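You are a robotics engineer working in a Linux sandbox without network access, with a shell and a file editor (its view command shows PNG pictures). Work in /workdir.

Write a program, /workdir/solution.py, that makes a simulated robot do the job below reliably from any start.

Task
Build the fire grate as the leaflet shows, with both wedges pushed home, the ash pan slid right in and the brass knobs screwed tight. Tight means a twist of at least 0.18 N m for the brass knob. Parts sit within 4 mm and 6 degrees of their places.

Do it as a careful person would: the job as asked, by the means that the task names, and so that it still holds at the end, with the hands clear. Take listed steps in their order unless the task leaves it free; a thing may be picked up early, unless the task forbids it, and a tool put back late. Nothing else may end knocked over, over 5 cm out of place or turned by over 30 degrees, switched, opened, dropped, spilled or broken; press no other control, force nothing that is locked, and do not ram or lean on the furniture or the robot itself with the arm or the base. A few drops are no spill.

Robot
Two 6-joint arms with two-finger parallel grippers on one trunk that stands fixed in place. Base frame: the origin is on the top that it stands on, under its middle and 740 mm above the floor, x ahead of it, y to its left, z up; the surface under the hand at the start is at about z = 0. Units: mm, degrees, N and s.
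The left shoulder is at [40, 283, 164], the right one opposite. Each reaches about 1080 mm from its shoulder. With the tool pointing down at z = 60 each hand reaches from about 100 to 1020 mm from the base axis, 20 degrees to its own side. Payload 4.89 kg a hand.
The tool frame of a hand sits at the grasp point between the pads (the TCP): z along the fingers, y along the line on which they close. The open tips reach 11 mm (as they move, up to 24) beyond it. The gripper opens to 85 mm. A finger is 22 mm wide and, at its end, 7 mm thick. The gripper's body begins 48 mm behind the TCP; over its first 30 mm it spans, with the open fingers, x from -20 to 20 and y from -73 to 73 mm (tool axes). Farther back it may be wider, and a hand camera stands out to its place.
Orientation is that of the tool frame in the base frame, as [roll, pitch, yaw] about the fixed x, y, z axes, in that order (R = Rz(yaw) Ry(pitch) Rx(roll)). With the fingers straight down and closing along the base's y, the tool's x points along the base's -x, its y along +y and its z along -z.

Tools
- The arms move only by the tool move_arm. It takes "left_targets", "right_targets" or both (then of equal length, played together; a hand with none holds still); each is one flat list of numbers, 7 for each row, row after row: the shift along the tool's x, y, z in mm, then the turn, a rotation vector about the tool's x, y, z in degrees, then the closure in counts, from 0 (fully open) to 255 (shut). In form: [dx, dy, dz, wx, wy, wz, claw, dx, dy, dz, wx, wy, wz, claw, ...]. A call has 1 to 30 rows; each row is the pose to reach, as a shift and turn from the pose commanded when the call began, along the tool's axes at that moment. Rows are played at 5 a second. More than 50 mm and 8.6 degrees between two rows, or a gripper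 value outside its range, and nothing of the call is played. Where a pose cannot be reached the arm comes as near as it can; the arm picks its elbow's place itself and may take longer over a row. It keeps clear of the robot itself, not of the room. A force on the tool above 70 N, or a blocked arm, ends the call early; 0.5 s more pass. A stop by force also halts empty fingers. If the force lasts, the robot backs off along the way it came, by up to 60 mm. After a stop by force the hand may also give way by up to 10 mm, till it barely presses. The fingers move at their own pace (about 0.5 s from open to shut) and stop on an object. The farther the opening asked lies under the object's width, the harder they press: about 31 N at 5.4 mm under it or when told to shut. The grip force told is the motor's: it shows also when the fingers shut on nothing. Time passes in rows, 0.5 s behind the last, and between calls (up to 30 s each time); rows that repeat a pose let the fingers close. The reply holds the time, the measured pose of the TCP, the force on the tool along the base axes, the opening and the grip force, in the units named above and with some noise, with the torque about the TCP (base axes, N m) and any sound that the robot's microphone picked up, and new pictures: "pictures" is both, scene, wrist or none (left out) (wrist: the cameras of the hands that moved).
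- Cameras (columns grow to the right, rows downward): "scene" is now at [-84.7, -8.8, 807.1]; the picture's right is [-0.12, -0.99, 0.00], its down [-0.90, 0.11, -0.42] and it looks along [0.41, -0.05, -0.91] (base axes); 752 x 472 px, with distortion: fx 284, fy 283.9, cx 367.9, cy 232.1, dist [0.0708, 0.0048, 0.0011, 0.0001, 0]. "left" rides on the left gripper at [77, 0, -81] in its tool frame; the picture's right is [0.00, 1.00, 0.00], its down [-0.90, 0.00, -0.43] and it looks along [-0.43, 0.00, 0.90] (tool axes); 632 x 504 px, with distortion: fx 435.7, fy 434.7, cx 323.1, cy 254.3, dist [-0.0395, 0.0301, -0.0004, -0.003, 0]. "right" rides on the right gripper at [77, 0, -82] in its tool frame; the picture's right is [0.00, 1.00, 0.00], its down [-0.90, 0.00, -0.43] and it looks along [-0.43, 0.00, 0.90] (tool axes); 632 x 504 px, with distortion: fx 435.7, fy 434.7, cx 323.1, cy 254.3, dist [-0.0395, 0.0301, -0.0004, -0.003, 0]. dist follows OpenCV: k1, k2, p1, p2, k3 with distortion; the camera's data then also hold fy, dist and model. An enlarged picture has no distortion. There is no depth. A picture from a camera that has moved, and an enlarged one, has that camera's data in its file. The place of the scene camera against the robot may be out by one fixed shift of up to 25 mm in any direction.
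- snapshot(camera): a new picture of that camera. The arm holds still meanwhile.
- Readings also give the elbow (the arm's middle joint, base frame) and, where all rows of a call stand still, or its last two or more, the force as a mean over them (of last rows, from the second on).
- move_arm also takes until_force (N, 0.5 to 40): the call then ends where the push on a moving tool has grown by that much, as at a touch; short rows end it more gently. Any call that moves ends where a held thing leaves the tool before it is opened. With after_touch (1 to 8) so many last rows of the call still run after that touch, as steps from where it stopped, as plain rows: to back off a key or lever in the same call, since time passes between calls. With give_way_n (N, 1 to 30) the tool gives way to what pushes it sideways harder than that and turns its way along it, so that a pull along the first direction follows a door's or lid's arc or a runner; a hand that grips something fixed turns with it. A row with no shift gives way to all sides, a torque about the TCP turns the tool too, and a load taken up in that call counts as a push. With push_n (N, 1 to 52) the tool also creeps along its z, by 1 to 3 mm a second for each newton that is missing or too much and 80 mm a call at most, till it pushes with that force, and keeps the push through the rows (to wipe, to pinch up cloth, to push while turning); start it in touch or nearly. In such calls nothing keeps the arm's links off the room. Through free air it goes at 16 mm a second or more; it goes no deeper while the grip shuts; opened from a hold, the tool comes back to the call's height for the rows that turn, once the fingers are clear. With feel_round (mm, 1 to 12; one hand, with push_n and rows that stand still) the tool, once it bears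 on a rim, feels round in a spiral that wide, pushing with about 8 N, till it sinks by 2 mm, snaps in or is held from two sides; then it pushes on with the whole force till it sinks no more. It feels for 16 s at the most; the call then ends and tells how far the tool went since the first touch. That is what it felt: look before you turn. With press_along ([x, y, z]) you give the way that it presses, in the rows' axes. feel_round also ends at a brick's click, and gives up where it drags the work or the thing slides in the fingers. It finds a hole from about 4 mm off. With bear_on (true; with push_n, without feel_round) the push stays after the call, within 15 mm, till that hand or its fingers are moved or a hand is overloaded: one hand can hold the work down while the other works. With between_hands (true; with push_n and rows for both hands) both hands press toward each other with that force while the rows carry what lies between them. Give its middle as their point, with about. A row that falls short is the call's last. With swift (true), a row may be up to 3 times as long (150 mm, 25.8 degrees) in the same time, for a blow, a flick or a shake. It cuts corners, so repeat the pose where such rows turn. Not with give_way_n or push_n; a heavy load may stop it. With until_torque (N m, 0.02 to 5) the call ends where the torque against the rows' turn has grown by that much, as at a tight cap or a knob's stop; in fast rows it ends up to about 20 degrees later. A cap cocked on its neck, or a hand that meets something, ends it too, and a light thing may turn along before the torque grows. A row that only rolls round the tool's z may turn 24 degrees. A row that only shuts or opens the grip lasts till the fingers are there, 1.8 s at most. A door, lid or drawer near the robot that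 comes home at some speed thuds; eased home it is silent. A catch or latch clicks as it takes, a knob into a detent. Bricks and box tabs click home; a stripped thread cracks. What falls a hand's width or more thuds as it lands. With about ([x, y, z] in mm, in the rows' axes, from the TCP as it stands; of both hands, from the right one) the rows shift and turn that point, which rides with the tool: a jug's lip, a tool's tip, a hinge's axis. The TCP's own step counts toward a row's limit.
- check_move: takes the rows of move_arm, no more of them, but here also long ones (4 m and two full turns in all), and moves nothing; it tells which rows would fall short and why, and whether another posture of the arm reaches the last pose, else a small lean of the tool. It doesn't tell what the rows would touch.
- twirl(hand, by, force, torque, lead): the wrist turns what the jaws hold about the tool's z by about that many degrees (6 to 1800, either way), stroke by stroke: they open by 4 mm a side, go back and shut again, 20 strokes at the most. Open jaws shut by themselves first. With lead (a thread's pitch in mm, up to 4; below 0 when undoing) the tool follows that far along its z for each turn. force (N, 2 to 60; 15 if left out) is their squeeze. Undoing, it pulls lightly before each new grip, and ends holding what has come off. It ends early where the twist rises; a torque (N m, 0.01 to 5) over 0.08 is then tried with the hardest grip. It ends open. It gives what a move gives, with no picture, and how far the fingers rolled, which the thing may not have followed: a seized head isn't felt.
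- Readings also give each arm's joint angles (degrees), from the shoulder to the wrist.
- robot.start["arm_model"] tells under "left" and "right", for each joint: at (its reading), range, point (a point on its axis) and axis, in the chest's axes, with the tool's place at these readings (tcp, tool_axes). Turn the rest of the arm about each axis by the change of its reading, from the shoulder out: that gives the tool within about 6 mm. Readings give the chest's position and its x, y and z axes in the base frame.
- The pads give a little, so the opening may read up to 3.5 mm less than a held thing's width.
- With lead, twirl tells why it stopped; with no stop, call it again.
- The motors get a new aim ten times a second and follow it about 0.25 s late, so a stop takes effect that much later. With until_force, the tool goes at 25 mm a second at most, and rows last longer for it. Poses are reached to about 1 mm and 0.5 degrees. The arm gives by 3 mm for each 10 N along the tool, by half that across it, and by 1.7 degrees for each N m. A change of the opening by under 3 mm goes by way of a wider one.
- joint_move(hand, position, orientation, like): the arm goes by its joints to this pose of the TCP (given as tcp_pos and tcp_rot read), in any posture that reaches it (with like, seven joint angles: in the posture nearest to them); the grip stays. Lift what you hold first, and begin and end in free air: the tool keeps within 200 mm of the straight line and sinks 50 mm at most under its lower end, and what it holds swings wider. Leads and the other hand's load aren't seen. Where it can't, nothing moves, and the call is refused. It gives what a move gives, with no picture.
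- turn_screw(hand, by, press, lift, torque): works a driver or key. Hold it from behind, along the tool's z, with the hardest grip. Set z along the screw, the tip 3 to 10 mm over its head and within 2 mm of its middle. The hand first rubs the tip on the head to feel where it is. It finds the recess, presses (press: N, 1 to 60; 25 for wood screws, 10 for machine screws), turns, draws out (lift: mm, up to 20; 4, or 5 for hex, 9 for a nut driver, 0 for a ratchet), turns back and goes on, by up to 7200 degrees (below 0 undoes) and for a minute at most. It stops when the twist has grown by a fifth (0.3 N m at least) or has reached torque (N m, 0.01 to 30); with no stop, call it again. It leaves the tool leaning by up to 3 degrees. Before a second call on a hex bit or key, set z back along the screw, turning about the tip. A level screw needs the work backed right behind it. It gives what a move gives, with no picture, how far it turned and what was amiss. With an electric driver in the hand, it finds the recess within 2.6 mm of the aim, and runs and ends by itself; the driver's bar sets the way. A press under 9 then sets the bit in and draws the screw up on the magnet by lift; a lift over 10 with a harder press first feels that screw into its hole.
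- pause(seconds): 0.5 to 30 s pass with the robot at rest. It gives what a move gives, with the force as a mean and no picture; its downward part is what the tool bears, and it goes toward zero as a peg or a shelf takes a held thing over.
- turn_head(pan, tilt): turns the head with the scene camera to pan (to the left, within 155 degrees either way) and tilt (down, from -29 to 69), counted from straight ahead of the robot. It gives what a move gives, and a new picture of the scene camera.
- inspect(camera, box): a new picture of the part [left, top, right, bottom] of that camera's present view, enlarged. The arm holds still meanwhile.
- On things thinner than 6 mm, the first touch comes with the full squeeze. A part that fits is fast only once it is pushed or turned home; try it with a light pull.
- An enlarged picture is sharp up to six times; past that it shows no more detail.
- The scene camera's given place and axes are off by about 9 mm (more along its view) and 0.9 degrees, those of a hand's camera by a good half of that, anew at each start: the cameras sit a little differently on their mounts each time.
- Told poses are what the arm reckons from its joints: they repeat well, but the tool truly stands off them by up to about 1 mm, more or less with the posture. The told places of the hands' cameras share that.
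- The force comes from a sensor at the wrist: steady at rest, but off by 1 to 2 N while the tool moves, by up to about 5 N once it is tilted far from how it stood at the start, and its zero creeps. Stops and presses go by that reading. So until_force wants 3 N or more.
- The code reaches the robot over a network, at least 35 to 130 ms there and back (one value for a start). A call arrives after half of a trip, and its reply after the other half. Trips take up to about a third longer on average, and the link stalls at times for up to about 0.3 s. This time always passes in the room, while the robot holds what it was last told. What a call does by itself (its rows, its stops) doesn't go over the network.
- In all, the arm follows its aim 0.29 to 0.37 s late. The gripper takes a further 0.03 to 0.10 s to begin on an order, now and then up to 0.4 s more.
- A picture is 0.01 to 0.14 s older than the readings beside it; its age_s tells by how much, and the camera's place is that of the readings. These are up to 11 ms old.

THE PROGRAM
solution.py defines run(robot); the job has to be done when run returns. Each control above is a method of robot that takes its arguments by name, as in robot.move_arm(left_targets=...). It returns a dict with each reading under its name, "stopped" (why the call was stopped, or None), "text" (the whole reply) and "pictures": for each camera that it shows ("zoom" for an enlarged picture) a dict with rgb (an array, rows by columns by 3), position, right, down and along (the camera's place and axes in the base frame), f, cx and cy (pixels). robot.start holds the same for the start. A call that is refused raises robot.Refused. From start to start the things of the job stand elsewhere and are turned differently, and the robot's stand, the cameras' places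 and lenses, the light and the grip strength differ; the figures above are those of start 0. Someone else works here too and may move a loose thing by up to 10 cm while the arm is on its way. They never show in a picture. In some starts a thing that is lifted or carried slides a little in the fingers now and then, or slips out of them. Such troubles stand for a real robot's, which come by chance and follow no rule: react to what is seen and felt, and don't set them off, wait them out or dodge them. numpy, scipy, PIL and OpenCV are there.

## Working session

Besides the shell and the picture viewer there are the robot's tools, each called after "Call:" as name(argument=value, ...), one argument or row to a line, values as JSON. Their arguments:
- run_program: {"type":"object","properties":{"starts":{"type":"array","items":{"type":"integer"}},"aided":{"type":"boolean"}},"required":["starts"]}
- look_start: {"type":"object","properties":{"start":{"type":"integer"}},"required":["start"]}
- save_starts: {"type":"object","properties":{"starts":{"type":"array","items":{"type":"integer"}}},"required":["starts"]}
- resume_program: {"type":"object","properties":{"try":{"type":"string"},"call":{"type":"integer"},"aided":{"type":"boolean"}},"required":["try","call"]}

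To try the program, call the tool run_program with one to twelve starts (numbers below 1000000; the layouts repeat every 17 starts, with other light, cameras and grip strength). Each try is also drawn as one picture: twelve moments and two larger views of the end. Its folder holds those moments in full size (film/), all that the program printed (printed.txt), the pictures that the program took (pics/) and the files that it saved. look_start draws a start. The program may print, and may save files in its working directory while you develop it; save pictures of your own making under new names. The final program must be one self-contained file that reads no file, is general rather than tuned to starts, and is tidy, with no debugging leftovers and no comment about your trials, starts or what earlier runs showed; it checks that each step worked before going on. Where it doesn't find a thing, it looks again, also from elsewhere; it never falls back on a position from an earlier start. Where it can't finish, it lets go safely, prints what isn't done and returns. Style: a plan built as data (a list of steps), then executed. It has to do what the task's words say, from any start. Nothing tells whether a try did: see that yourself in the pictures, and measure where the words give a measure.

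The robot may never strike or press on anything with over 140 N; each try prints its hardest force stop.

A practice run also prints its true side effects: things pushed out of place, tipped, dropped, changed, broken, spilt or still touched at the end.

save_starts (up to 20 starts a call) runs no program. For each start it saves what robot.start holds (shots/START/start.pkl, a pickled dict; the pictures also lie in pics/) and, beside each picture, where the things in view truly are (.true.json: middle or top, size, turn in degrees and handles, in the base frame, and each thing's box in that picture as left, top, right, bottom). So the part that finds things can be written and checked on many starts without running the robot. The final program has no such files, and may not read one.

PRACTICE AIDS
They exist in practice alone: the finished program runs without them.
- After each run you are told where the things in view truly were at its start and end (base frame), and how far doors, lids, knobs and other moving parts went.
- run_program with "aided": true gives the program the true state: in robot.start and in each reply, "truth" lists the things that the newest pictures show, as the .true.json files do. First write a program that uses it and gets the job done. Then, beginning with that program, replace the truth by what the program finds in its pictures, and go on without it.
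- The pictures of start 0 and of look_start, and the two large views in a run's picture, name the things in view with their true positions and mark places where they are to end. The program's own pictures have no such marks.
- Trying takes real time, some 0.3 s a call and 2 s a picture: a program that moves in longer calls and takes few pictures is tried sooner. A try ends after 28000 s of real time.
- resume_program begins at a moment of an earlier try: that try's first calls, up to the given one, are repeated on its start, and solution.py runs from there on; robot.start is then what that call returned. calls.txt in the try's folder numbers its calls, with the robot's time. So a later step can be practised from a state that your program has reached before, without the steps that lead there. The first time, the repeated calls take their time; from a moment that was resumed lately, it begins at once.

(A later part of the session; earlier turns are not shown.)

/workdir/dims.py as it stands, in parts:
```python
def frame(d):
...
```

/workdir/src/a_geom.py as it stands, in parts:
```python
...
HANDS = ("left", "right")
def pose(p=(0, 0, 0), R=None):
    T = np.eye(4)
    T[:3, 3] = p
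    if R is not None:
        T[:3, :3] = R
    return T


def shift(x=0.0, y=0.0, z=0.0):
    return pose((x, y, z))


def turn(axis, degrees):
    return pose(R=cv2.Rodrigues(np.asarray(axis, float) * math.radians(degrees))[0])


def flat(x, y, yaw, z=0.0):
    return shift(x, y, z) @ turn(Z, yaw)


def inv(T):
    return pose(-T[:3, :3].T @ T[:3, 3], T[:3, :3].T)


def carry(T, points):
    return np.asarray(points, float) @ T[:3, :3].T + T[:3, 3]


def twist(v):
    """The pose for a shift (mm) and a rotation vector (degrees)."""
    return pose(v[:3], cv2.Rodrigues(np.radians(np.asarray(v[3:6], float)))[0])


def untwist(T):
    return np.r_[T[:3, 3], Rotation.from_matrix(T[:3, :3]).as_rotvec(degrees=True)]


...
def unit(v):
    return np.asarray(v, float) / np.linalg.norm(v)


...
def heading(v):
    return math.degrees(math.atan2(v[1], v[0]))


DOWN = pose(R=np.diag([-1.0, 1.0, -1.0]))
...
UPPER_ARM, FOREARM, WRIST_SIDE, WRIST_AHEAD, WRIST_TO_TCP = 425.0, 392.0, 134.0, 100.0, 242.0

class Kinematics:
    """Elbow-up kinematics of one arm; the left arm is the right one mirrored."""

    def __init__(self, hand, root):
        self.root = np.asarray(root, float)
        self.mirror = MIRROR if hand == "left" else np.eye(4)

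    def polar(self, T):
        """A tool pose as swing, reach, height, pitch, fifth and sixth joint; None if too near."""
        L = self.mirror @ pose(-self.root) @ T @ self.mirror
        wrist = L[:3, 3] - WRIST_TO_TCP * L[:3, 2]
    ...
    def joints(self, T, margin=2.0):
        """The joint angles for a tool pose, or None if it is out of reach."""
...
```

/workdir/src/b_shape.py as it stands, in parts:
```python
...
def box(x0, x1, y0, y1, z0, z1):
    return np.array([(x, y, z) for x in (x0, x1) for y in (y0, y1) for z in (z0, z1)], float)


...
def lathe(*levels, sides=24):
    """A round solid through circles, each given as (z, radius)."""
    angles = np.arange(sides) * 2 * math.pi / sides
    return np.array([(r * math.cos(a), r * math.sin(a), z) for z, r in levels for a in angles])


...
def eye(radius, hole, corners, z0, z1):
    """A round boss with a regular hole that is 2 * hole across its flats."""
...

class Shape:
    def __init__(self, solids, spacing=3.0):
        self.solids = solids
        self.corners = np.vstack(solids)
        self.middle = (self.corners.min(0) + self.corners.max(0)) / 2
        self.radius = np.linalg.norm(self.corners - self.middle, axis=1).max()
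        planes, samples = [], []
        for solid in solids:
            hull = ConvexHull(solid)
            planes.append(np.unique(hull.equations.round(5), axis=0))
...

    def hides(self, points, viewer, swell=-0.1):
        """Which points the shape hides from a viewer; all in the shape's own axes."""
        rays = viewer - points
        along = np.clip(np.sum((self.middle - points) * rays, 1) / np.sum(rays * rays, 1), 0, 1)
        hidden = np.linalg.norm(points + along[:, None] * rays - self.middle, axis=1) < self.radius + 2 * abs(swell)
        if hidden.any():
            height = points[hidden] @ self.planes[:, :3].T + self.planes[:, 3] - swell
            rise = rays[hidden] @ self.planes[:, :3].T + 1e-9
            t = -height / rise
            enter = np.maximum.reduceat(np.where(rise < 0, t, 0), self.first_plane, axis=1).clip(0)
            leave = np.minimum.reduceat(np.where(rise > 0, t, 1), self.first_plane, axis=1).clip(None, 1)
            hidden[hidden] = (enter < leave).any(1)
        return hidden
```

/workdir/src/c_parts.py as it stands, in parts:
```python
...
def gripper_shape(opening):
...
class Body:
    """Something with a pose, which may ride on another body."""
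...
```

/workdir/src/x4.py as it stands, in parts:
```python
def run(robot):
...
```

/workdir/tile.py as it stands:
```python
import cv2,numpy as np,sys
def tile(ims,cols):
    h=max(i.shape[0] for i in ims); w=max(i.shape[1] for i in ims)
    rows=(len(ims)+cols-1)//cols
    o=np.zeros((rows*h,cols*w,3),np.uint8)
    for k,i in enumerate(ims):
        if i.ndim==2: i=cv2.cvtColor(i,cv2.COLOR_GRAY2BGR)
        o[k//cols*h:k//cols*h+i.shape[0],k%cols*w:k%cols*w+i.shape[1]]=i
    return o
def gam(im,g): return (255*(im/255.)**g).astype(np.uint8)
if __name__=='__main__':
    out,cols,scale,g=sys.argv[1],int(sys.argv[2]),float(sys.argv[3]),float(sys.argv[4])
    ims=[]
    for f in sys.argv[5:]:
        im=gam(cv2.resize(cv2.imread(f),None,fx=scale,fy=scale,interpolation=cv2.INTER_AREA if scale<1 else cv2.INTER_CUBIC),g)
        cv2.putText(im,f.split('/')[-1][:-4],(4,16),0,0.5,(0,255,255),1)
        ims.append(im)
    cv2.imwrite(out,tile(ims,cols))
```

View /workdir/v/a.png

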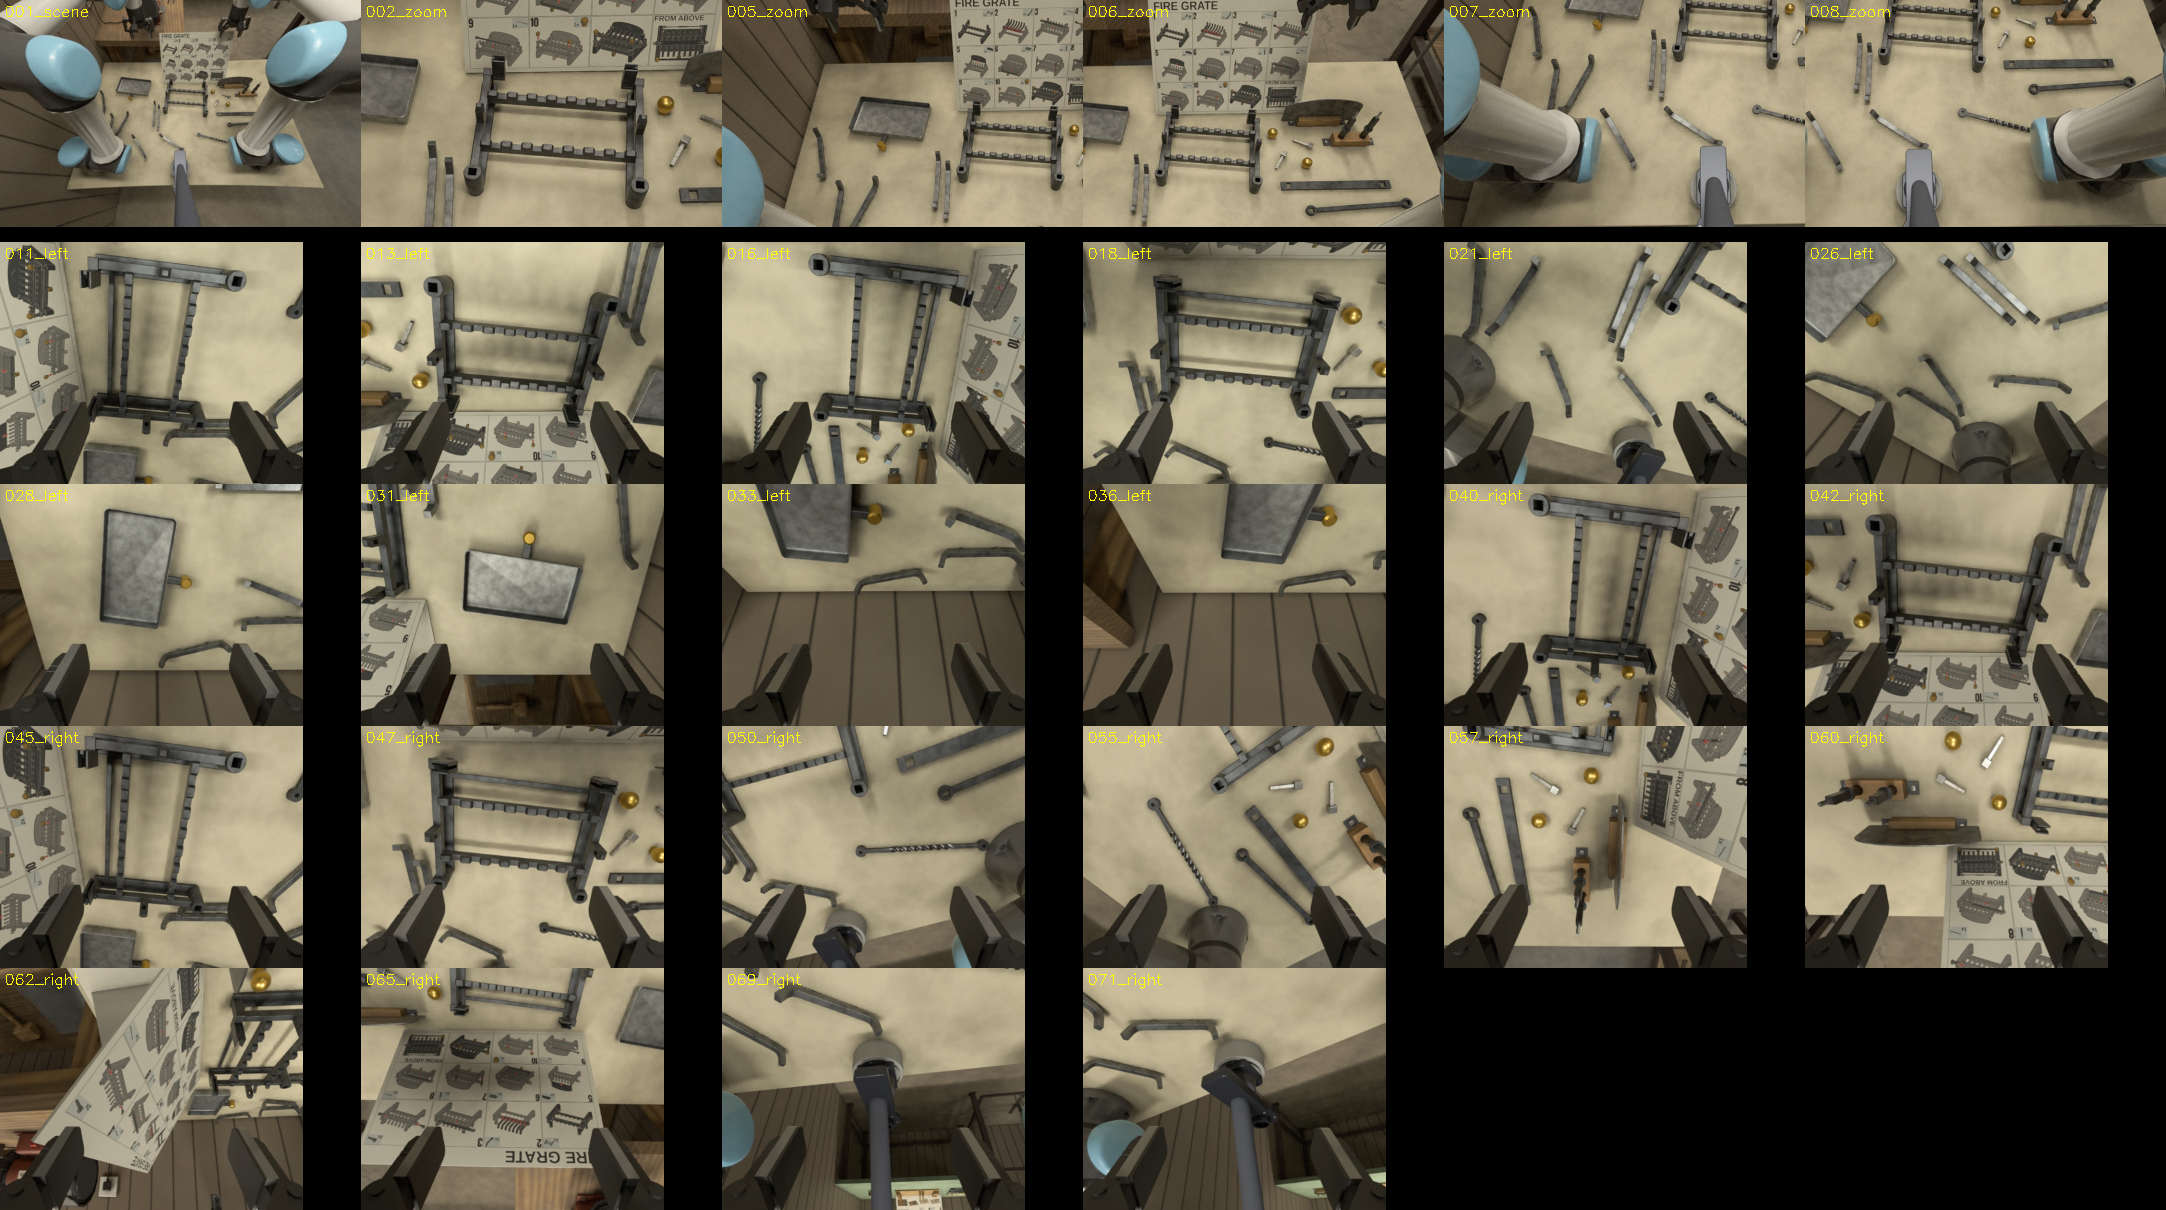

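```bash
cd /workdir && cat > src/d_view.py <<'EOF'


# ---------------------------------------------------------------------------
# Pictures, and fitting bodies to their edges
# ---------------------------------------------------------------------------

DIRECTIONS = 8
UNSEEN = 255


def sample(image, uv):
    uv = np.asarray(uv, np.float32)
    return cv2.remap(image, uv[..., 0], uv[..., 1], cv2.INTER_LINEAR, borderMode=cv2.BORDER_REPLICATE)


def ramp(value, zero, one):
    return np.clip((value - zero) / (one - zero), 0, 1)


def thinned(count, most):
    return np.linspace(0, count - 1, min(count, most)).astype(int)


class View(Body):
    """An undistorted picture from a camera that sits at `mount` on a tool pose."""

    def __init__(self, picture, tool, mount, balls, grippers):
        super().__init__("view", np.eye(4))
        self.tool, self.mount, self.grippers = tool, mount, grippers
        self.focal = np.array([picture["f"], picture.get("fy", picture["f"])])
        self.centre = np.array([picture["cx"], picture["cy"]])
        self.K = np.array([[self.focal[0], 0, self.centre[0]], [0, self.focal[1], self.centre[1]], [0, 0, 1]])
        self.rgb = np.ascontiguousarray(picture["rgb"])
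        self.size = self.rgb.shape[1::-1]
        self.clear = np.ones(self.rgb.shape[:2], np.uint8)
        if picture.get("dist") is not None:
            maps = cv2.initUndistortRectifyMap(self.K, np.array(picture["dist"]), None, self.K, self.size, cv2.CV_32FC1)
            self.rgb = cv2.remap(self.rgb, *maps, cv2.INTER_CUBIC, borderMode=cv2.BORDER_REPLICATE)
            self.clear = cv2.remap(self.clear, *maps, cv2.INTER_NEAREST)
        cv2.rectangle(self.clear, (0, 0), (self.size[0] - 1, self.size[1] - 1), 0, 5)
        self.paint(self.clear, [ball[:3] + BALL * (ball[3] + 5) for ball in balls], np.eye(4), 0)

    @property
    def T(self):
        return self.tool @ self.mount.local @ self.local

    def pixels(self, local):
        return local[..., :2] / np.maximum(local[..., 2:], 5.0) * self.focal + self.centre

    def project(self, points):
        return self.pixels(carry(inv(self.T), points))

    def cells(self, uv):
        uv = np.clip(uv + 0.5, 0, np.subtract(self.size, 1)).astype(int)
        return uv[..., 1], uv[..., 0]

    def paint(self, mask, solids, T, value):
        L = inv(self.T) @ T
        for solid in solids:
            local = carry(L, solid)
            if local[:, 2].max() > 20:
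                cv2.fillConvexPoly(mask, cv2.convexHull(self.pixels(local).round().astype(np.int32)), value)

    @cached_property
    def image(self):
        """Smoothed, on a scale on which grain is about even."""
        return cv2.GaussianBlur(2 * np.sqrt(self.rgb.astype(np.float32) + 10), (0, 0), 0.8)

    @cached_property
    def grain(self):
        return max(0.12, float(np.median(np.linalg.norm(self.image[::3, 2::3] - self.image[::3, :-2:3], axis=2))))

    @cached_property
    def edge_distance(self):
        """For each direction, how far each pixel is from an edge that runs across it."""
        dx, dy = (cv2.Sobel(self.image, cv2.CV_32F, *order) * (10 / self.grain) for order in ((1, 0), (0, 1)))
        channel = np.hypot(dx, dy).argmax(2)[..., None]
        dx, dy = (np.take_along_axis(d, channel, 2)[..., 0] for d in (dx, dy))
        edges = cv2.Canny(dx.astype(np.int16), dy.astype(np.int16), 100, 200, L2gradient=True) > 0
        angle = np.arctan2(dy, dx)
        maps = np.array([cv2.distanceTransform(np.uint8(~(edges & (np.abs(np.sin(angle - a)) < 0.4))), cv2.DIST_L2, 3)
                         for a in np.arange(DIRECTIONS, dtype=np.float32) * math.pi / DIRECTIONS])
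        return np.where(self.clear, maps.clip(0, UNSEEN - 1).round(), UNSEEN).astype(np.uint8)

    def nearest_edges(self, uv, normal, reach):
        """For each point, the offset in pixels to the likeliest edge along its normal, and a weight up to 1."""
        line = uv[:, None] + np.arange(-reach - 2, reach + 3)[None, :, None] * normal[:, None]
        side = normal[:, None, ::-1] * (1.5, -1.5)
        profile = sum(sample(self.image, line + k * side) for k in (-1, 0, 1)) / 3
        strength = np.linalg.norm(profile[:, 2:] - profile[:, :-2], axis=2)
        before, here, after = strength[:, :-2], strength[:, 1:-1], strength[:, 2:]
        offsets = np.arange(-reach, reach + 1)
        merit = np.where((here >= before) & (here > after), here, 0) * np.exp(-(offsets / reach) ** 2)
        best = np.arange(len(uv)), merit.argmax(1)
        a, b, c = before[best], here[best], after[best]
        offset = offsets[best[1]] + np.clip((c - a) / (2 * np.maximum(2 * b - a - c, 1e-6)), -0.5, 0.5)
        return offset, np.where(merit[best] > 0, ramp(b, 2.5 * self.grain, 2.5 * self.grain + 2), 0)


class Sight:
    """The edge points of one body that nothing hides in one view."""

    def __init__(self, view, body, screens=(), most=400):
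        self.view, self.body, shape = view, body, body.shape
        viewer = carry(inv(body.T), view.T[:3, 3])
        front1, front2 = (np.sum((viewer - shape.points) * n, 1) > 0 for n in (shape.n1, shape.n2))
        i = np.flatnonzero((front1 != front2) | (front1 & shape.sharp))
        i = i[np.all(np.abs(view.project(carry(body.T, shape.points[i])) / view.size - 0.5) < 0.6, 1)]
        i = i[thinned(len(i), 2 * most)]
        i = i[~shape.hides(shape.points[i] + 0.1 * (shape.n1[i] + shape.n2[i]), viewer, 0.0)]
        for other in [*screens, *view.grippers]:
            if other is not body and len(i):
                L = inv(other.T) @ body.T
                swell = 1.5 if other.kind == "gripper" else 0.3
                i = i[~other.shape.hides(carry(L, shape.points[i]), carry(L, viewer), swell)]
        self.points, self.tangents, self.outline = shape.points[i], shape.tangents[i], (front1 != front2)[i]

    @property
    def L(self):
        return inv(self.view.T) @ self.body.T

    def project(self):
        """Pixels, their normals, pixels per mm, and which points can be used."""
        L = self.L
        local = carry(L, self.points)
        uv = self.view.pixels(local)
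        along = self.view.pixels(local + self.tangents @ L[:3, :3].T) - uv
        length = np.linalg.norm(along, axis=1) + 1e-9
        scale = self.view.focal[0] / np.maximum(local[:, 2], 20)
        usable = (self.view.clear[self.view.cells(uv)] > 0) & (local[:, 2] > 20) & (length > 0.3 * scale)
        return uv, along[:, ::-1] * (1, -1) / length[:, None], np.median(scale), usable

    def matches(self):
        """How many outline points lie on an edge of the picture, and how many could."""
        uv, normal, scale, usable = self.project()
        usable &= self.outline
        offset, weight = self.view.nearest_edges(uv, normal, round(1.5 + scale))
        return np.sum(usable & (weight > 0.15) & (np.abs(offset) < 0.8 + 0.7 * scale)), usable.sum()


def sights_of(views, bodies, screens=()):
    sights = [Sight(view, body, screens) for view in views for body in bodies]
    return [s for s in sights if len(s.points) >= 6]


def support(sights):
    """The share of the outline that the pictures bear out."""
    hits, total = np.sum([(0, 4)] + [s.matches() for s in sights], 0)
    return hits / total


class Slack:
    """Lets a body's pose vary along and about the given axes (a pose in the body's own axes)."""

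    def __init__(self, body, amounts, axes=np.eye(4)):
        self.body, self.amounts = body, np.asarray(amounts, float)
        self.before, self.after = body.local @ axes, inv(axes)

    def apply(self, x):
        self.body.local = self.before @ twist(x * self.amounts) @ self.after


def sliding(body, mm, degrees):
    """Slack for a body that stands on something level."""
    return Slack(body, (mm, mm, 0, 0, 0, degrees), inv(body.T) @ pose(body.middle))


def adjust(sights, slacks, reaches=(2.5, 1.5, 1.0, 0.8)):
    """Least-squares fit to the edges that lie within each reach (mm); slack amounts are standard deviations."""
    x = np.zeros((len(slacks), 6))
    free = [(i, k) for i, slack in enumerate(slacks) for k in np.flatnonzero(slack.amounts)]
    where = tuple(np.transpose(free))
    for reach in reaches:
        nudged = []
        for i, k in free:
            slacks[i].apply(x[i] + 0.01 * np.eye(6)[k])
            nudged.append([s.L for s in sights])
            slacks[i].apply(x[i])
        H, g = np.eye(len(free)), -x[where]
        for s, poses in zip(sights, zip(*nudged)):
            uv, normal, scale, usable = s.project()
            offset, weight = s.view.nearest_edges(uv, normal, max(2, round(reach * scale)))
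            weight *= usable * np.where(s.outline, 1, 0.4) / (1 + (offset / (0.4 * reach * scale + 0.3)) ** 2) ** 2
            weight /= 1 + (0.4 * scale) ** 2
            J, L = np.zeros((len(free), len(uv))), s.L
            for row, other in zip(J, poses):
                if not np.array_equal(other, L):
                    row[:] = 100 * np.sum((s.view.pixels(carry(other, s.points)) - uv) * normal, 1)
            H += (J * weight) @ J.T
            g += J @ (weight * offset)
        x[where] += np.linalg.solve(H, g)
        for slack, value in zip(slacks, x):
            slack.apply(value)


def scan(sights, slack, tolerance, count=600):
    """Random coarse-to-fine search within a slack, for when a body is too far off for `adjust`."""
    rng = np.random.default_rng(0)
    axes = slack.body.T @ inv(slack.after)
    probes = []
    for s in sights:
        i = np.flatnonzero(s.outline)
        i = i[thinned(len(i), 90)]
        probes.append((s.view, carry(inv(axes) @ s.body.T, np.r_[s.points[i], s.points[i] + s.tangents[i]])))

    def merit(x):
        v = x * slack.amounts
        R, total = Rotation.from_rotvec(v[:, 3:], degrees=True).as_matrix(), np.zeros(len(x))
        for view, points in probes:
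            L = inv(view.T) @ axes
            local = points @ (L[:3, :3] @ R).transpose(0, 2, 1) + carry(L, v[:, :3])[:, None]
            uv, ahead = np.split(view.pixels(local), 2, axis=1)
            du, dv = (ahead - uv).transpose(2, 0, 1)
            direction = np.rint(np.arctan2(-du, dv) * DIRECTIONS / math.pi).astype(int) % DIRECTIONS
            distance = view.edge_distance[(direction, *view.cells(uv))]
            width = 1 + tolerance * view.focal[0] / np.maximum(local[:, :uv.shape[1], 2], 50)
            total += np.where(distance == UNSEEN, 0.35, np.exp(-(distance / width) ** 2)).sum(1)
        return total * (1 - 0.01 * np.sum(x * x, 1))

    x = rng.uniform(-1, 1, (count, 6)) * (slack.amounts > 0)
    x[0] = 0
    travel = slack.amounts * np.repeat([1, math.radians(slack.body.shape.radius)], 3)
    while True:
        scores = np.concatenate([merit(chunk) for chunk in np.array_split(x, len(x) // 2000 + 1)])
        best = x[np.argsort(-scores)[:15]]
        if tolerance < 0.8:
            return slack.apply(best[0])
        spread = np.minimum(0.5, 0.7 * tolerance / (travel + 1e-9)) * (travel > 0)
        x = np.r_[best, (np.repeat(best, 20, 0) + rng.normal(size=(300, 6)) * spread).clip(-1, 1)]
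        tolerance *= 0.6
EOF
python3 - <<'EOF'
s=open('/workdir/src/b_shape.py').read()
s=s.replace('''class Shape:
''','''BALL = lathe((-0.97, 0.4), (-0.4, 0.97), (0.4, 0.97), (0.97, 0.4), sides=8)


class Shape:
''').replace("def hides(self, points, viewer, swell=-0.1)","def hides(self, points, viewer, swell)")
open('/workdir/src/b_shape.py','w').write(s)
s=open('/workdir/src/a_geom.py').read()
s=s.rstrip('\n')+'''

    def balls(self, q, T):
        """The links as a chain of balls (x, y, z, radius), in the order of LINKS."""
        shoulder, forearm = math.radians(q[1]), math.radians(q[1] + q[2])
        elbow = UPPER_ARM * np.array([math.sin(shoulder), 0, math.cos(shoulder)])
        wrist = elbow + FOREARM * np.array([math.sin(forearm), 0, math.cos(forearm)])
        knots = carry(pose(self.root) @ self.mirror @ turn(Z, q[0]),
                      [-150 * Z, 10 * Z, 148 * Y, elbow + 148 * Y, elbow + 20 * Y, wrist, wrist + 146 * Y])
        knots = np.r_[knots, carry(T, [-(WRIST_TO_TCP + 12) * Z, -150 * Z])]
        return np.c_[BALL_WEIGHTS @ knots, BALL_RADII]
'''
s=s.replace('''

class Kinematics:''','''
# Base, shoulder, upper arm, elbow, forearm and the three wrist links: how many balls, and their radius.
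LINKS = ((5, 68), (4, 63), (11, 58), (4, 63), (12, 48), (5, 46), (4, 46), (4, 44))
BALL_LINKS = np.repeat(np.arange(len(LINKS)), [count for count, _ in LINKS])
BALL_RADII = np.array([LINKS[link][1] for link in BALL_LINKS], float)
BALL_WEIGHTS = np.vstack([np.linspace(*np.eye(9)[i:i + 2], count) for i, (count, _) in enumerate(LINKS)])


class Kinematics:''',1).replace("242.0\n\n#","242.0\n#")
open('/workdir/src/a_geom.py','w').write(s)
EOF
cat > off.py <<'EOF'
import pickle,sys,time,glob,os
for f in sorted(glob.glob('/workdir/src/[a-w]_*.py')): exec(compile(open(f).read(),f,'exec'))
from tile import tile,gam
np.set_printoptions(suppress=True,precision=2,linewidth=170)
M0=twist([77,0,-81,-20,-20,88.38])
KIN={h:Kinematics(h,(60,420*(1 if h=='left' else -1),164)) for h in HANDS}
def told(p):
    u,_,w=np.linalg.svd(np.c_[p['right'],p['down'],p['along']]); return pose(p['position'],u@w)
def load(run):
    L=pickle.load(open(f'/workdir/runs/{run}/log.pkl','rb'))
    mounts={h:Body('mount',M0.copy()) for h in HANDS}; mounts['scene']=Body('mount',told(L[0]['pic']))
    st=pickle.load(open(f'/workdir/shots/{run.split("start")[1]}/start.pkl','rb'))
    V=[]
    for l in L:
        both=l.get('both') or {h:pose(st[h+'_tcp_pos'])@DOWN for h in HANDS}
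        balls=np.vstack([KIN[h].balls(KIN[h].joints(both[h]),both[h]) for h in HANDS])
        gs=[Body('gripper',both[h]) for h in HANDS]
        for g in gs: g.shape=gripper_shape(85)
        tool=np.eye(4) if l['cam']=='scene' else pose(l['tcp'][:3,3],told(l['pic'])[:3,:3]@M0[:3,:3].T)
        v=View(l['pic'],tool,mounts[l['cam']],balls,gs); v.tag=l['tag']; v.cam=l['cam']; v.told=told(l['pic']); V.append(v)
    return V,mounts
def draw(v,bodies,g=.7,screens=None):
    im=gam(v.rgb[...,::-1],g).copy(); m=v.clear.copy()
    for b in v.grippers: v.paint(m,b.shape.solids,b.T,0)
    im[cv2.morphologyEx(m,cv2.MORPH_GRADIENT,np.ones((2,2)))>0]=(255,0,255)
    for s in sights_of([v],bodies,bodies if screens is None else screens):
        uv,_,_,ok=s.project()
        for q,o in zip(uv[ok],s.outline[ok]): cv2.circle(im,tuple(int(round(a*16)) for a in q),14,(0,0,255) if o else (0,255,0),-1,cv2.LINE_AA,4)
    return im
def xyy(T): return np.r_[T[:2,3],heading(T[:3,0])]
EOF
cat > t.py <<'EOF'
from off import *
import json
out={}
for s in (0,4,6,7):
    V,M=load(f'006_start{s}'); t0=time.time()
    print([untwist(inv(V[0].told)@v.told).round(1) for v in V[1:3]],V[2].centre,[round(v.grain,2) for v in V[::3]])
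    F=Body('frame',flat(370,0,0))
    scan(sights_of([V[0]],[F]),sliding(F,170,180),12,30000); print(s,xyy(F.T),time.time()-t0)
    scan(sights_of([V[1]],[F]),sliding(F,20,8),5); adjust(sights_of([V[1]],[F]),[sliding(F,5,3)]); print(xyy(F.T),support(sights_of([V[1]],[F])))
    tr=json.load(open(f'shots/{s}/pics/000_scene.true.json'))['things'][0]; print(tr['centre'],tr['yaw'])
    F.local=flat(*tr['centre'][:2],tr['yaw'])@shift(0,5,0)
    cal=[v for v in V if v.tag=='cal']
    for h in HANDS:
        vs=[v for v in cal if v.cam==h]
        for r in ((12,8,6,4),(3,2,1,.8)): adjust(sights_of(vs,[F]),[sliding(F,10,3),Slack(M[h],(8,8,8,1,1,1))]+[Slack(v,(.3,.3,.3,0,0,.04)) for v in vs],r)
        print(h,untwist(inv(M0)@M[h].local),xyy(F.T),[round(support(sights_of([v],[F])),2) for v in vs],time.time()-t0)
    S=Body('frame',F.T); scan(sights_of([V[1]],[S]),Slack(S,(45,45,30,0,0,3)),10,6000)
    M['scene'].local=F.T@inv(S.T)@M['scene'].local
    adjust(sights_of(V[1:2],[F]),[Slack(M['scene'],(10,10,10,1,1,1),inv(M['scene'].T)@F.T)],(5,3,2,1.5,1,1))
    print('scene',untwist(inv(V[0].told)@M['scene'].T),support(sights_of(V[1:2],[F])),time.time()-t0)
    out[s]=({k:m.local for k,m in M.items()},F.T)
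pickle.dump(out,open('cal.pkl','wb'))
cv2.imwrite('v/a.png',tile([draw(V[i],[F]) for i in (0,1,4,6,10,11)],3))
EOF
python3 t.py
```

```text
[array([-0.1,  0. , -0. ,  0. ,  0. ,  0. ]), array([-0.1,  0. , -0. ,  0. , -0. ,  0. ])] [585.7 359.9] [0.35, 0.34, 0.27, 0.21, 0.21, 0.25, 0.23, 0.19, 0.25, 0.2]
0 [386.96  43.53  88.3 ] 0.37282323837280273
[380.62  42.48  87.37] 0.641860465116279
[371.0, 14.0, 44.0] 89.0
left [0. 0. 0. 0. 0. 0.] [366.    14.09  89.  ] [np.float64(0.0), np.float64(0.0), np.float64(0.0), np.float64(0.0)] 0.4955258369445801
right [0. 0. 0. 0. 0. 0.] [366.    14.09  89.  ] [np.float64(0.0), np.float64(0.0), np.float64(0.0), np.float64(0.0)] 0.5524184703826904
scene [23.26  6.7   6.13 -0.01  0.57 -1.65] 0.9284009546539379 0.6290531158447266
[array([0., 0., 0., 0., 0., 0.]), array([0., 0., 0., 0., 0., 0.])] [531.6 362.9] [0.2, 0.22, 0.15, 0.16, 0.13, 0.12, 0.19, 0.21, 0.25, 0.21]
4 [343.4  -45.79   9.16] 0.32092928886413574
[342.96 -46.24   9.12] 0.8
[323.0, -69.0, 44.0] 9.0
left [0. 0. 0. 0. 0. 0.] [322.22 -64.06   9.  ] [np.float64(0.0), np.float64(0.0), np.float64(0.0), np.float64(0.0)] 0.450122594833374
right [0. 0. 0. 0. 0. 0.] [322.22 -64.06   9.  ] [np.float64(0.0), np.float64(0.0), np.float64(0.0), np.float64(0.0)] 0.5052826404571533
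scene [ 3.18  4.76 -8.06 -0.95  0.95 -0.26] 0.9423076923076923 0.5809962749481201
[array([ 0.,  0.,  0.,  0., -0.,  0.]), array([0., 0., 0., 0., 0., 0.])] [448.2 459. ] [0.28, 0.27, 0.24, 0.23, 0.22, 0.23, 0.27, 0.23, 0.32, 0.29]
6 [304.98  90.02  -4.17] 0.3016960620880127
[304.81  89.48  -3.79] 0.8804071246819338
[300.0, 67.0, 44.0] -3.0
left [0. 0. 0. 0. 0. 0.] [300.26  71.99  -3.  ] [np.float64(0.0), np.float64(0.0), np.float64(0.0), np.float64(0.0)] 0.41112422943115234
right [0. 0. 0. 0. 0. 0.] [300.26  71.99  -3.  ] [np.float64(0.0), np.float64(0.0), np.float64(0.0), np.float64(0.0)] 0.4593782424926758
scene [19.74 -4.31 -4.87 -0.78 -0.17 -0.82] 0.9362244897959183 0.5346493721008301
[array([0., 0., 0., 0., 0., 0.]), array([ 0. ,  0.1, -0. ,  0. ,  0. ,  0. ])] [557.2 367.1] [0.29, 0.28, 0.22, 0.18, 0.16, 0.17, 0.19, 0.15, 0.2, 0.14]
7 [385.14 -69.11 -97.25] 0.29167890548706055
[384.71 -71.77 -96.44] 0.4408866995073892
[407.0, -47.0, 44.0] -96.0
left [0. 0. 0. 0. 0. 0.] [411.97 -47.52 -96.  ] [np.float64(0.0), np.float64(0.0), np.float64(0.0), np.float64(0.0)] 0.4029207229614258
right [0. 0. 0. 0. 0. 0.] [411.97 -47.52 -96.  ] [np.float64(0.0), np.float64(0.0), np.float64(0.0), np.float64(0.0)] 0.4555380344390869
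scene [-12.49  -6.48  -3.86   1.05  -0.78  -0.32] 0.8774509803921569 0.5300250053405762
```

View /workdir/v/a.png

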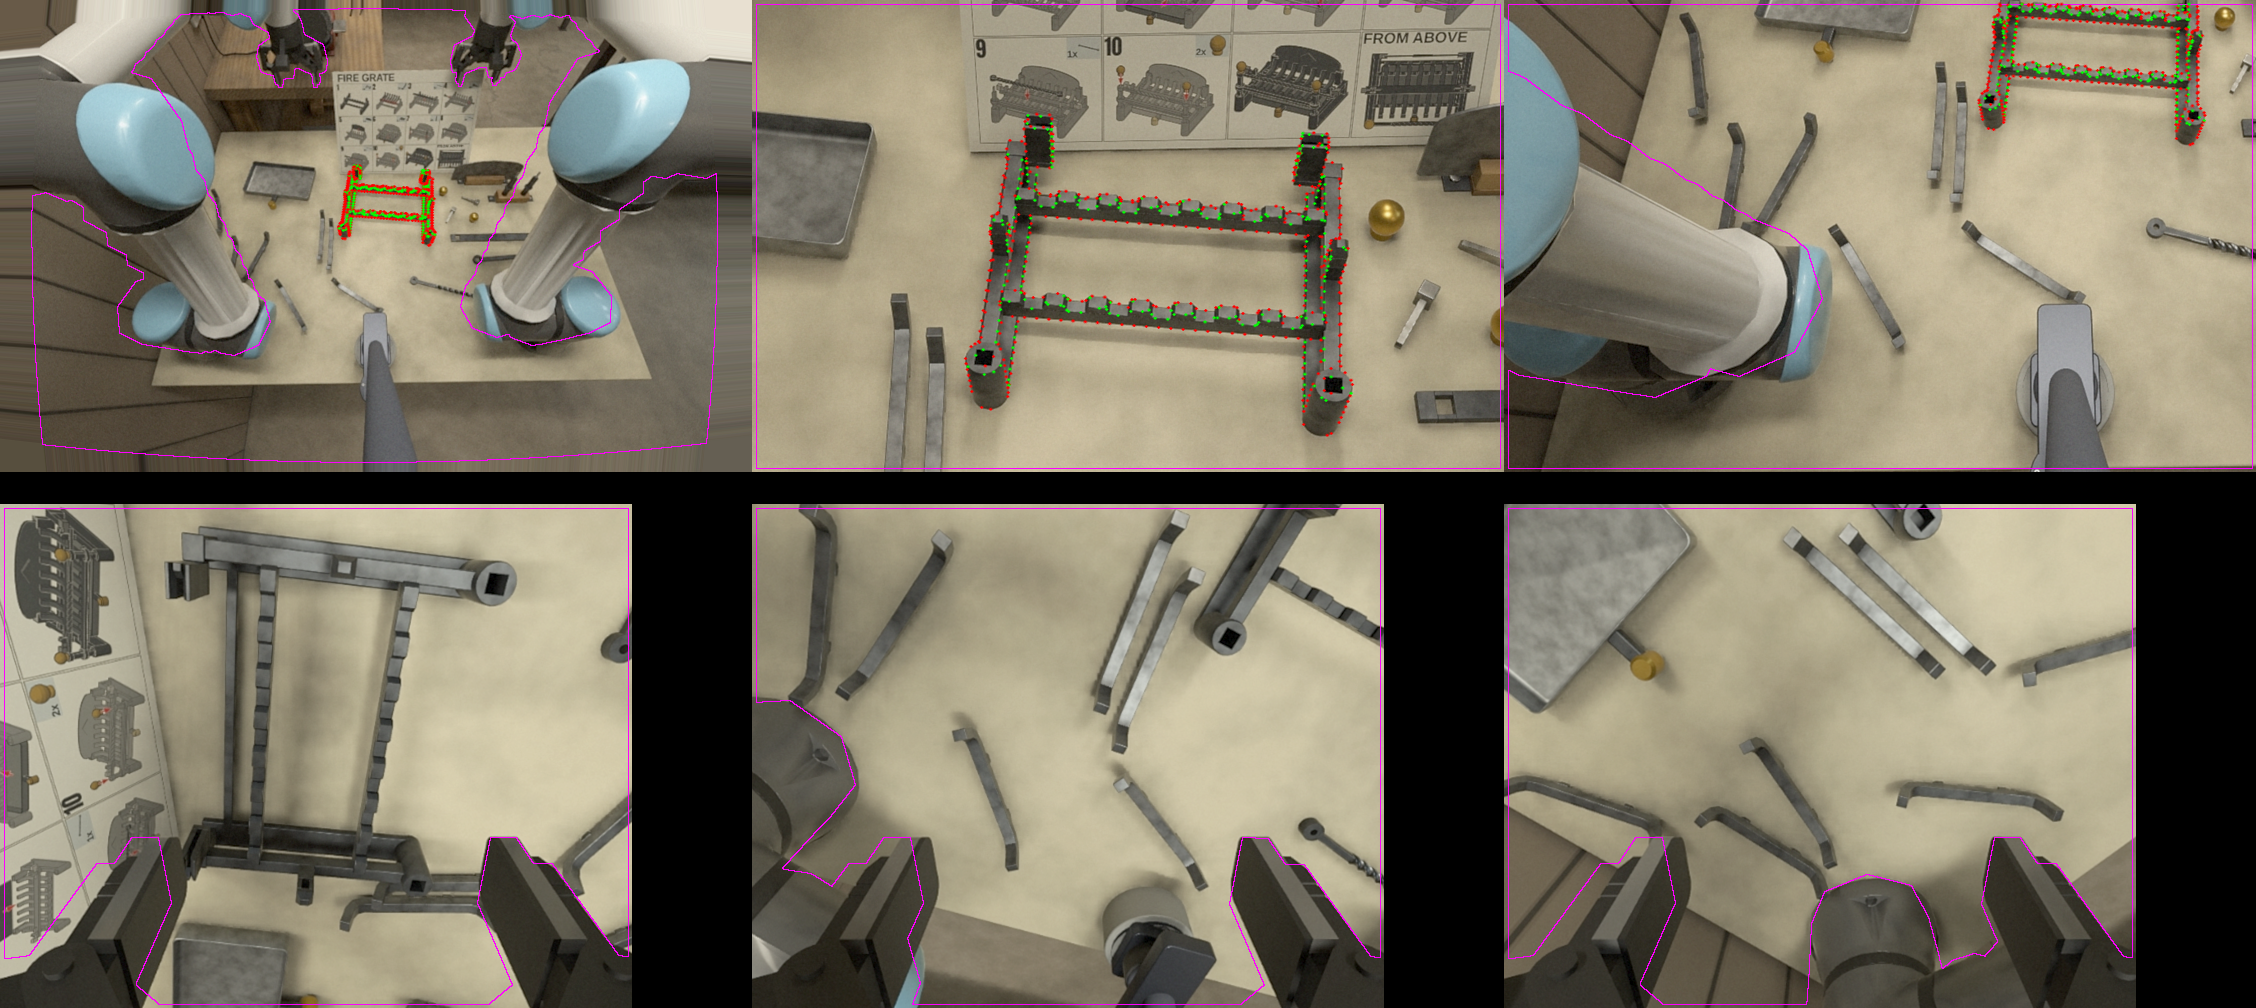

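```bash
cd /workdir && sed -i 's/hidden\[hidden\] = (enter < leave).any(1)/hidden[hidden] = ((enter < leave) \& (leave < 1)).any(1)/' src/b_shape.py && sed -i 's/148 \* Y/160 * Y/g' src/a_geom.py && cat >> src/d_view.py <<'EOF'


def calibrate(views, frame):
    """Finds where the cameras sit on their mounts, and the frame, from views of it. Returns the poorest support."""
    marks, seen = box(-SIDE, SIDE, FRONT, SLOT, 0, 80), []
    for view in views:
        double = Body("frame", frame.T)
        scan(sights_of([view], [double]), Slack(double, (60, 60, 25, 0, 0, 5)), 7, 12000)
        adjust(sights_of([view], [double]), [Slack(double, (5, 5, 10, 1, 1, 2))], (5, 4, 3, 2, 1.5))
        seen.append(carry(inv(view.T) @ double.T, marks))
    slacks = [sliding(frame, 40, 5)] + [Slack(m, (12, 12, 12, 1, 1, 1)) for m in dict.fromkeys(v.mount for v in views)]

    def misfit(x):
        for slack, value in zip(slacks, x.reshape(-1, 6)):
            slack.apply(value)
        return np.r_[x, np.ravel([carry(v.T, p) - carry(frame.T, marks) for v, p in zip(views, seen)])]

    misfit(least_squares(misfit, np.zeros(6 * len(slacks)), loss="soft_l1").x)
    slacks = [Slack(s.body, s.amounts / 2) for s in slacks] + [Slack(v, (0.3, 0.3, 0.3, 0, 0, 0.03)) for v in views]
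    adjust(sights_of(views, [frame]), slacks, (3, 2, 1.5, 1, 0.8))
    return min(support(sights_of([view], [frame])) for view in views)
EOF
cat > t.py <<'EOF'
from off import *
import json
out={}
for s in (0,4,6,7):
    V,M=load(f'006_start{s}'); t0=time.time()
    F=Body('frame',flat(370,0,0))
    scan(sights_of([V[0]],[F]),sliding(F,170,180),12,30000)
    cal=[v for v in V if v.tag in('cal','frame')]
    print(s,calibrate(cal,F),xyy(F.T),time.time()-t0,np.array([support(sights_of([v],[F])) for v in cal]))
    for h in HANDS: print(h,untwist(inv(M0)@M[h].local))
    print(untwist(inv(V[0].told)@M['scene'].T),np.std([untwist(v.local) for v in cal],0))
    tr=json.load(open(f'shots/{s}/pics/000_scene.true.json'))['things'][0]; print(xyy(flat(*tr['centre'][:2],tr['yaw'])@shift(0,5.3,0)))
    out[s]=({k:m.local for k,m in M.items()},F.T)
pickle.dump(out,open('cal.pkl','wb'))
cv2.imwrite('v/a.png',tile([draw(V[i],[F]) for i in (14,15,24,25,26,27)],3))
EOF
python3 t.py
```

```text
0 0.9013157894736842 [365.87  13.33  88.3 ] 2.095433473587036 [0.93 0.92 0.95 0.92 0.92 0.95 0.92 0.9  0.91]
left [-1.59 -2.14 11.96 -0.16 -0.12  0.45]
right [ 0.71 -2.9   4.72 -0.35 -0.08  0.45]
[18.14  7.89  5.56 -0.01  0.89 -1.01] [0.28 0.24 0.08 0.   0.   0.  ]
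[365.7   14.09  89.  ]
4 0.9005376344086021 [322.44 -63.78   8.97] 2.048215627670288 [0.94 0.9  0.94 0.93 0.95 0.97 0.92 0.91 0.96]
left [ 3.13 -2.88  8.39 -0.15  0.54  0.31]
right [-0.09 -1.44 -1.66  0.11 -0.28 -0.24]
[ 2.35  4.38 -7.99 -0.97  0.99 -0.24] [0.41 0.34 0.12 0.   0.   0.  ]
[322.17 -63.77   9.  ]
6 0.8806941431670282 [301.1   71.11  -3.65] 1.9706454277038574 [0.94 0.93 0.88 0.94 0.91 0.94 0.9  0.91 0.94]
left [ 2.29  2.31  6.99 -0.02 -0.13  0.31]
right [ 0.75 -5.42  1.45 -0.31 -0.18  0.15]
[16.32 -5.21 -4.66 -0.8   0.08 -0.23] [0.13 0.13 0.11 0.   0.   0.01]
[300.28  72.29  -3.  ]
7 0.8804878048780488 [412.16 -48.32 -96.23] 2.0110747814178467 [0.88 0.91 0.92 0.93 0.94 0.92 0.92 0.93 0.93]
left [-2.06 -0.48 -7.54 -0.14 -0.17  0.22]
right [ 0.02  0.85 -4.32 -0.06 -0.21 -0.39]
[-13.05  -6.35  -3.59   1.09  -0.72  -0.09] [0.19 0.25 0.08 0.   0.   0.  ]
[412.27 -47.55 -96.  ]
```

View /workdir/v/a.png

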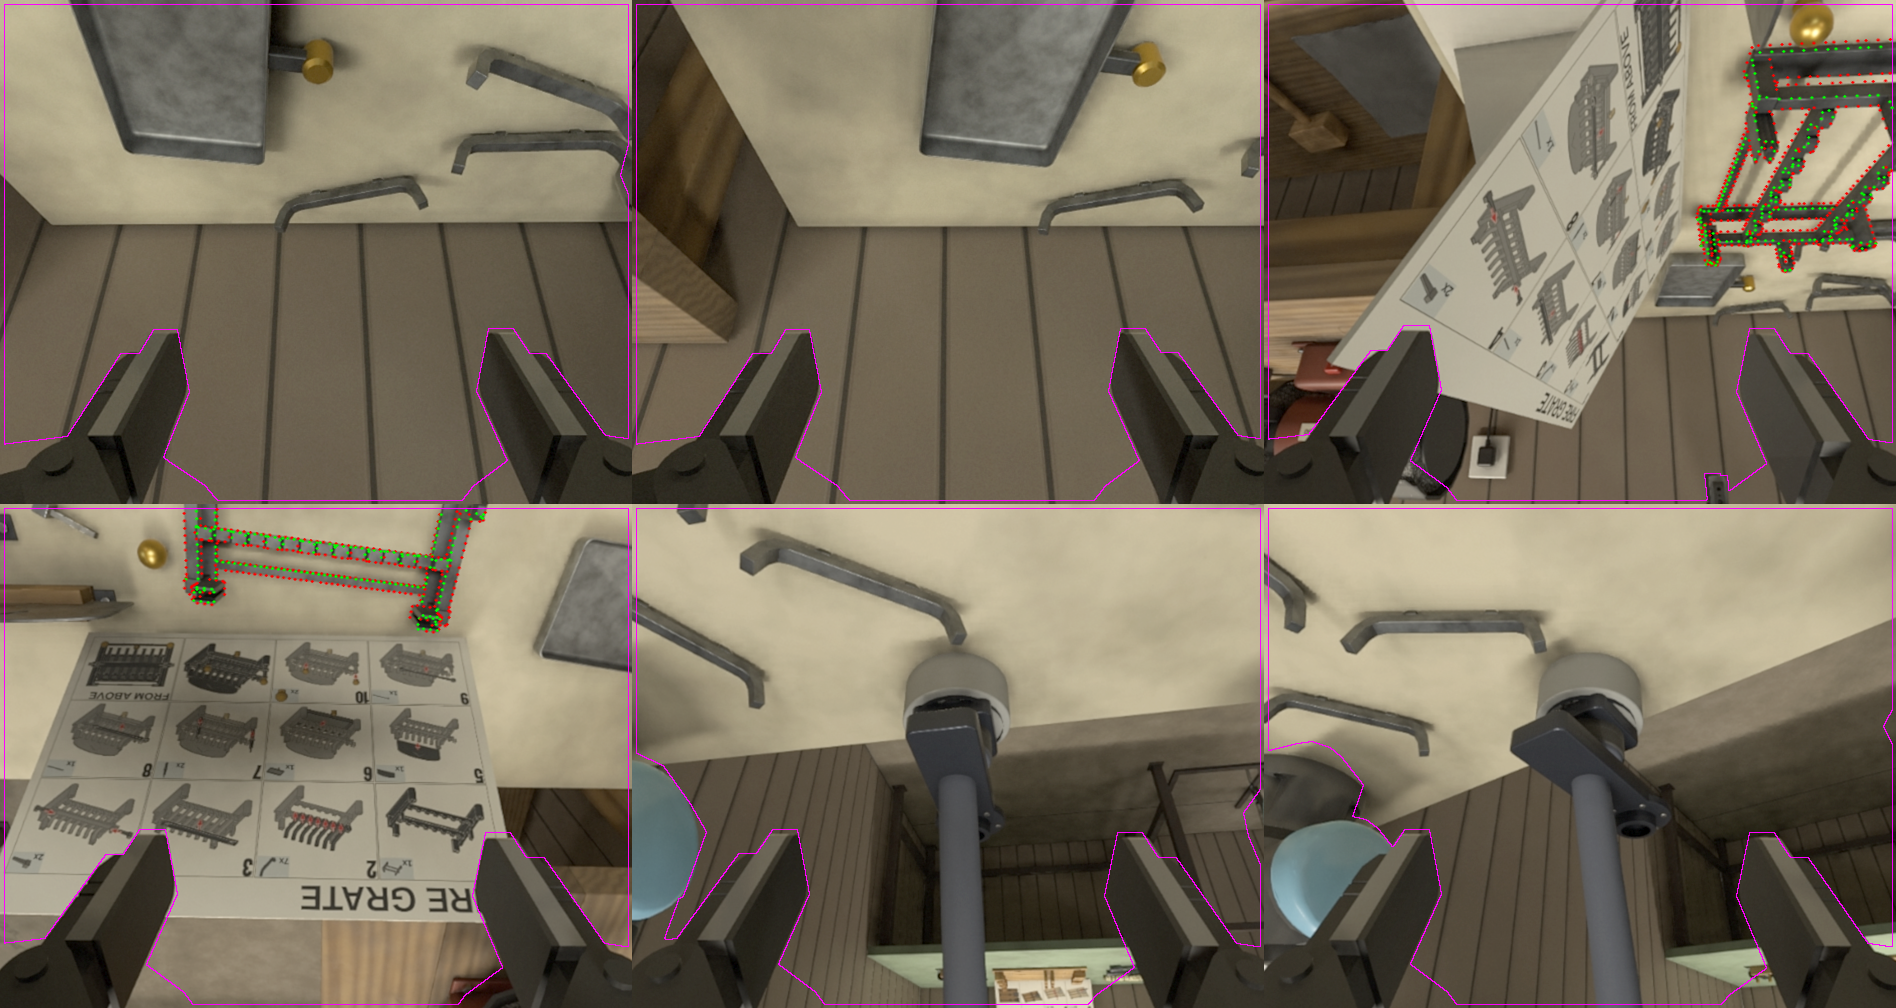

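```bash
cd /workdir && cat >> off.py <<'EOF'
def loadcal(s):
    V,M=load(f'006_start{s}'); m,F=pickle.load(open('/workdir/cal.pkl','rb'))[s]
    for k in M: M[k].local=m[k]
    return V,M,Body('frame',F)
def ray(v,u,w): return v.T[:3,3],unit(v.T[:3,:3]@np.r_[((u,w)-v.centre)/v.focal,1])
def tri(*o):
    A=np.zeros((3,3));b=np.zeros(3)
    for n,u,w in o:
        c,d=ray(n,u,w); P=np.eye(3)-np.outer(d,d); A+=P; b+=P@c
    return np.linalg.solve(A,b)
def on(v,u,w,ax=2,val=0):
    c,d=ray(v,u,w); return c+d*(val-c[ax])/d[ax]
EOF
cat > t.py <<'EOF'
from off import *
V,M,F=loadcal(7)
a,b,c,d,e,f=[V[i] for i in (14,15,24,25,26,27)]
print('corner',on(a,50,224),on(b,798-632,226),on(a,600,222))
print('leaf bottom',on(d,89,633-504,2,3),on(d,465,634-504,2,3),'top',tri((c,1574-1264,428),(d,532,916-504)))
print('leaf',on(c,1333-1264,366,1,on(d,89,633-504)[1]))
print('mast',tri((e,908-632,740-504),(f,1511-1264,747-504)),tri((e,976-632,735-504),(f,1556-1264,728-504)),tri((e,908-632,714-504),(f,1516-1264,724-504)),tri((e,957-632,760-504),(f,1590-1264,778-504)),tri((e,963-632,990-504),(f,1625-1264,1000-504)))
print([on(e,u-632,w-504) for u,w in ((956,653),(915,672),(1000,672))])
ims=[]
for s in (0,4,6,7):
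    V,M,F=loadcal(s); a,b=V[14:16]; best=[]
    for y in range(480,900,2):
        P=np.array([[(x,y,z) for x in range(330,650,2)] for z in range(0,60,4)],float)
        A,B=[sample(v.image,v.project(P)).mean((0,2)) for v in (a,b)]
        A,B=[q-cv2.blur(q[None],(21,1))[0] for q in (A,B)]
        best.append((np.corrcoef(A,B)[0,1],y))
    ys=np.arange(450,800.); pr=sample(b.image,b.project(np.array([[(x,y,0) for y in ys] for x in range(450,650,4)]))).mean((0,2))
    print(s,sorted(best)[-3:],'edge',ys[np.diff(pr).argmin()])
    ims+=[draw(V[25],[F]),draw(V[0],[F])]
cv2.imwrite('v/a.png',cv2.resize(tile(ims,4),None,fx=.66,fy=.66,interpolation=cv2.INTER_AREA))
EOF
python3 t.py
```

```text
corner [750.96 538.23  -0.  ] [749.96 539.22   0.  ] [ 95.31 541.82   0.  ]
leaf bottom [ 548.37 -315.78    3.  ] [544.86 104.03   3.  ] top [694.19 109.99 264.7 ]
leaf [ 694.41 -317.41  266.46]
mast [ 70.69  22.04 108.34] [ 79.1  -28.38 117.35] [65.7  25.47 79.92] [ 2.08 -1.29 95.51] [-55.99   3.78 261.  ]
[array([46.7 , -8.07,  0.  ]), array([30.31, 34.07,  0.  ]), array([ 16.6 , -44.86,   0.  ])]
0 [(np.float64(0.9690446857381736), 604), (np.float64(0.9903080812577056), 600), (np.float64(0.994501546505005), 602)] edge 587.0
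4 [(np.float64(0.9615870443151314), 554), (np.float64(0.987562697912677), 550), (np.float64(0.9913535326819398), 552)] edge 539.0
6 [(np.float64(0.9872122736149452), 704), (np.float64(0.9908301972089686), 700), (np.float64(0.9976175375592291), 702)] edge 686.0
7 [(np.float64(0.9724307869898288), 554), (np.float64(0.9847158589037434), 550), (np.float64(0.9962369850623681), 552)] edge 539.0
```

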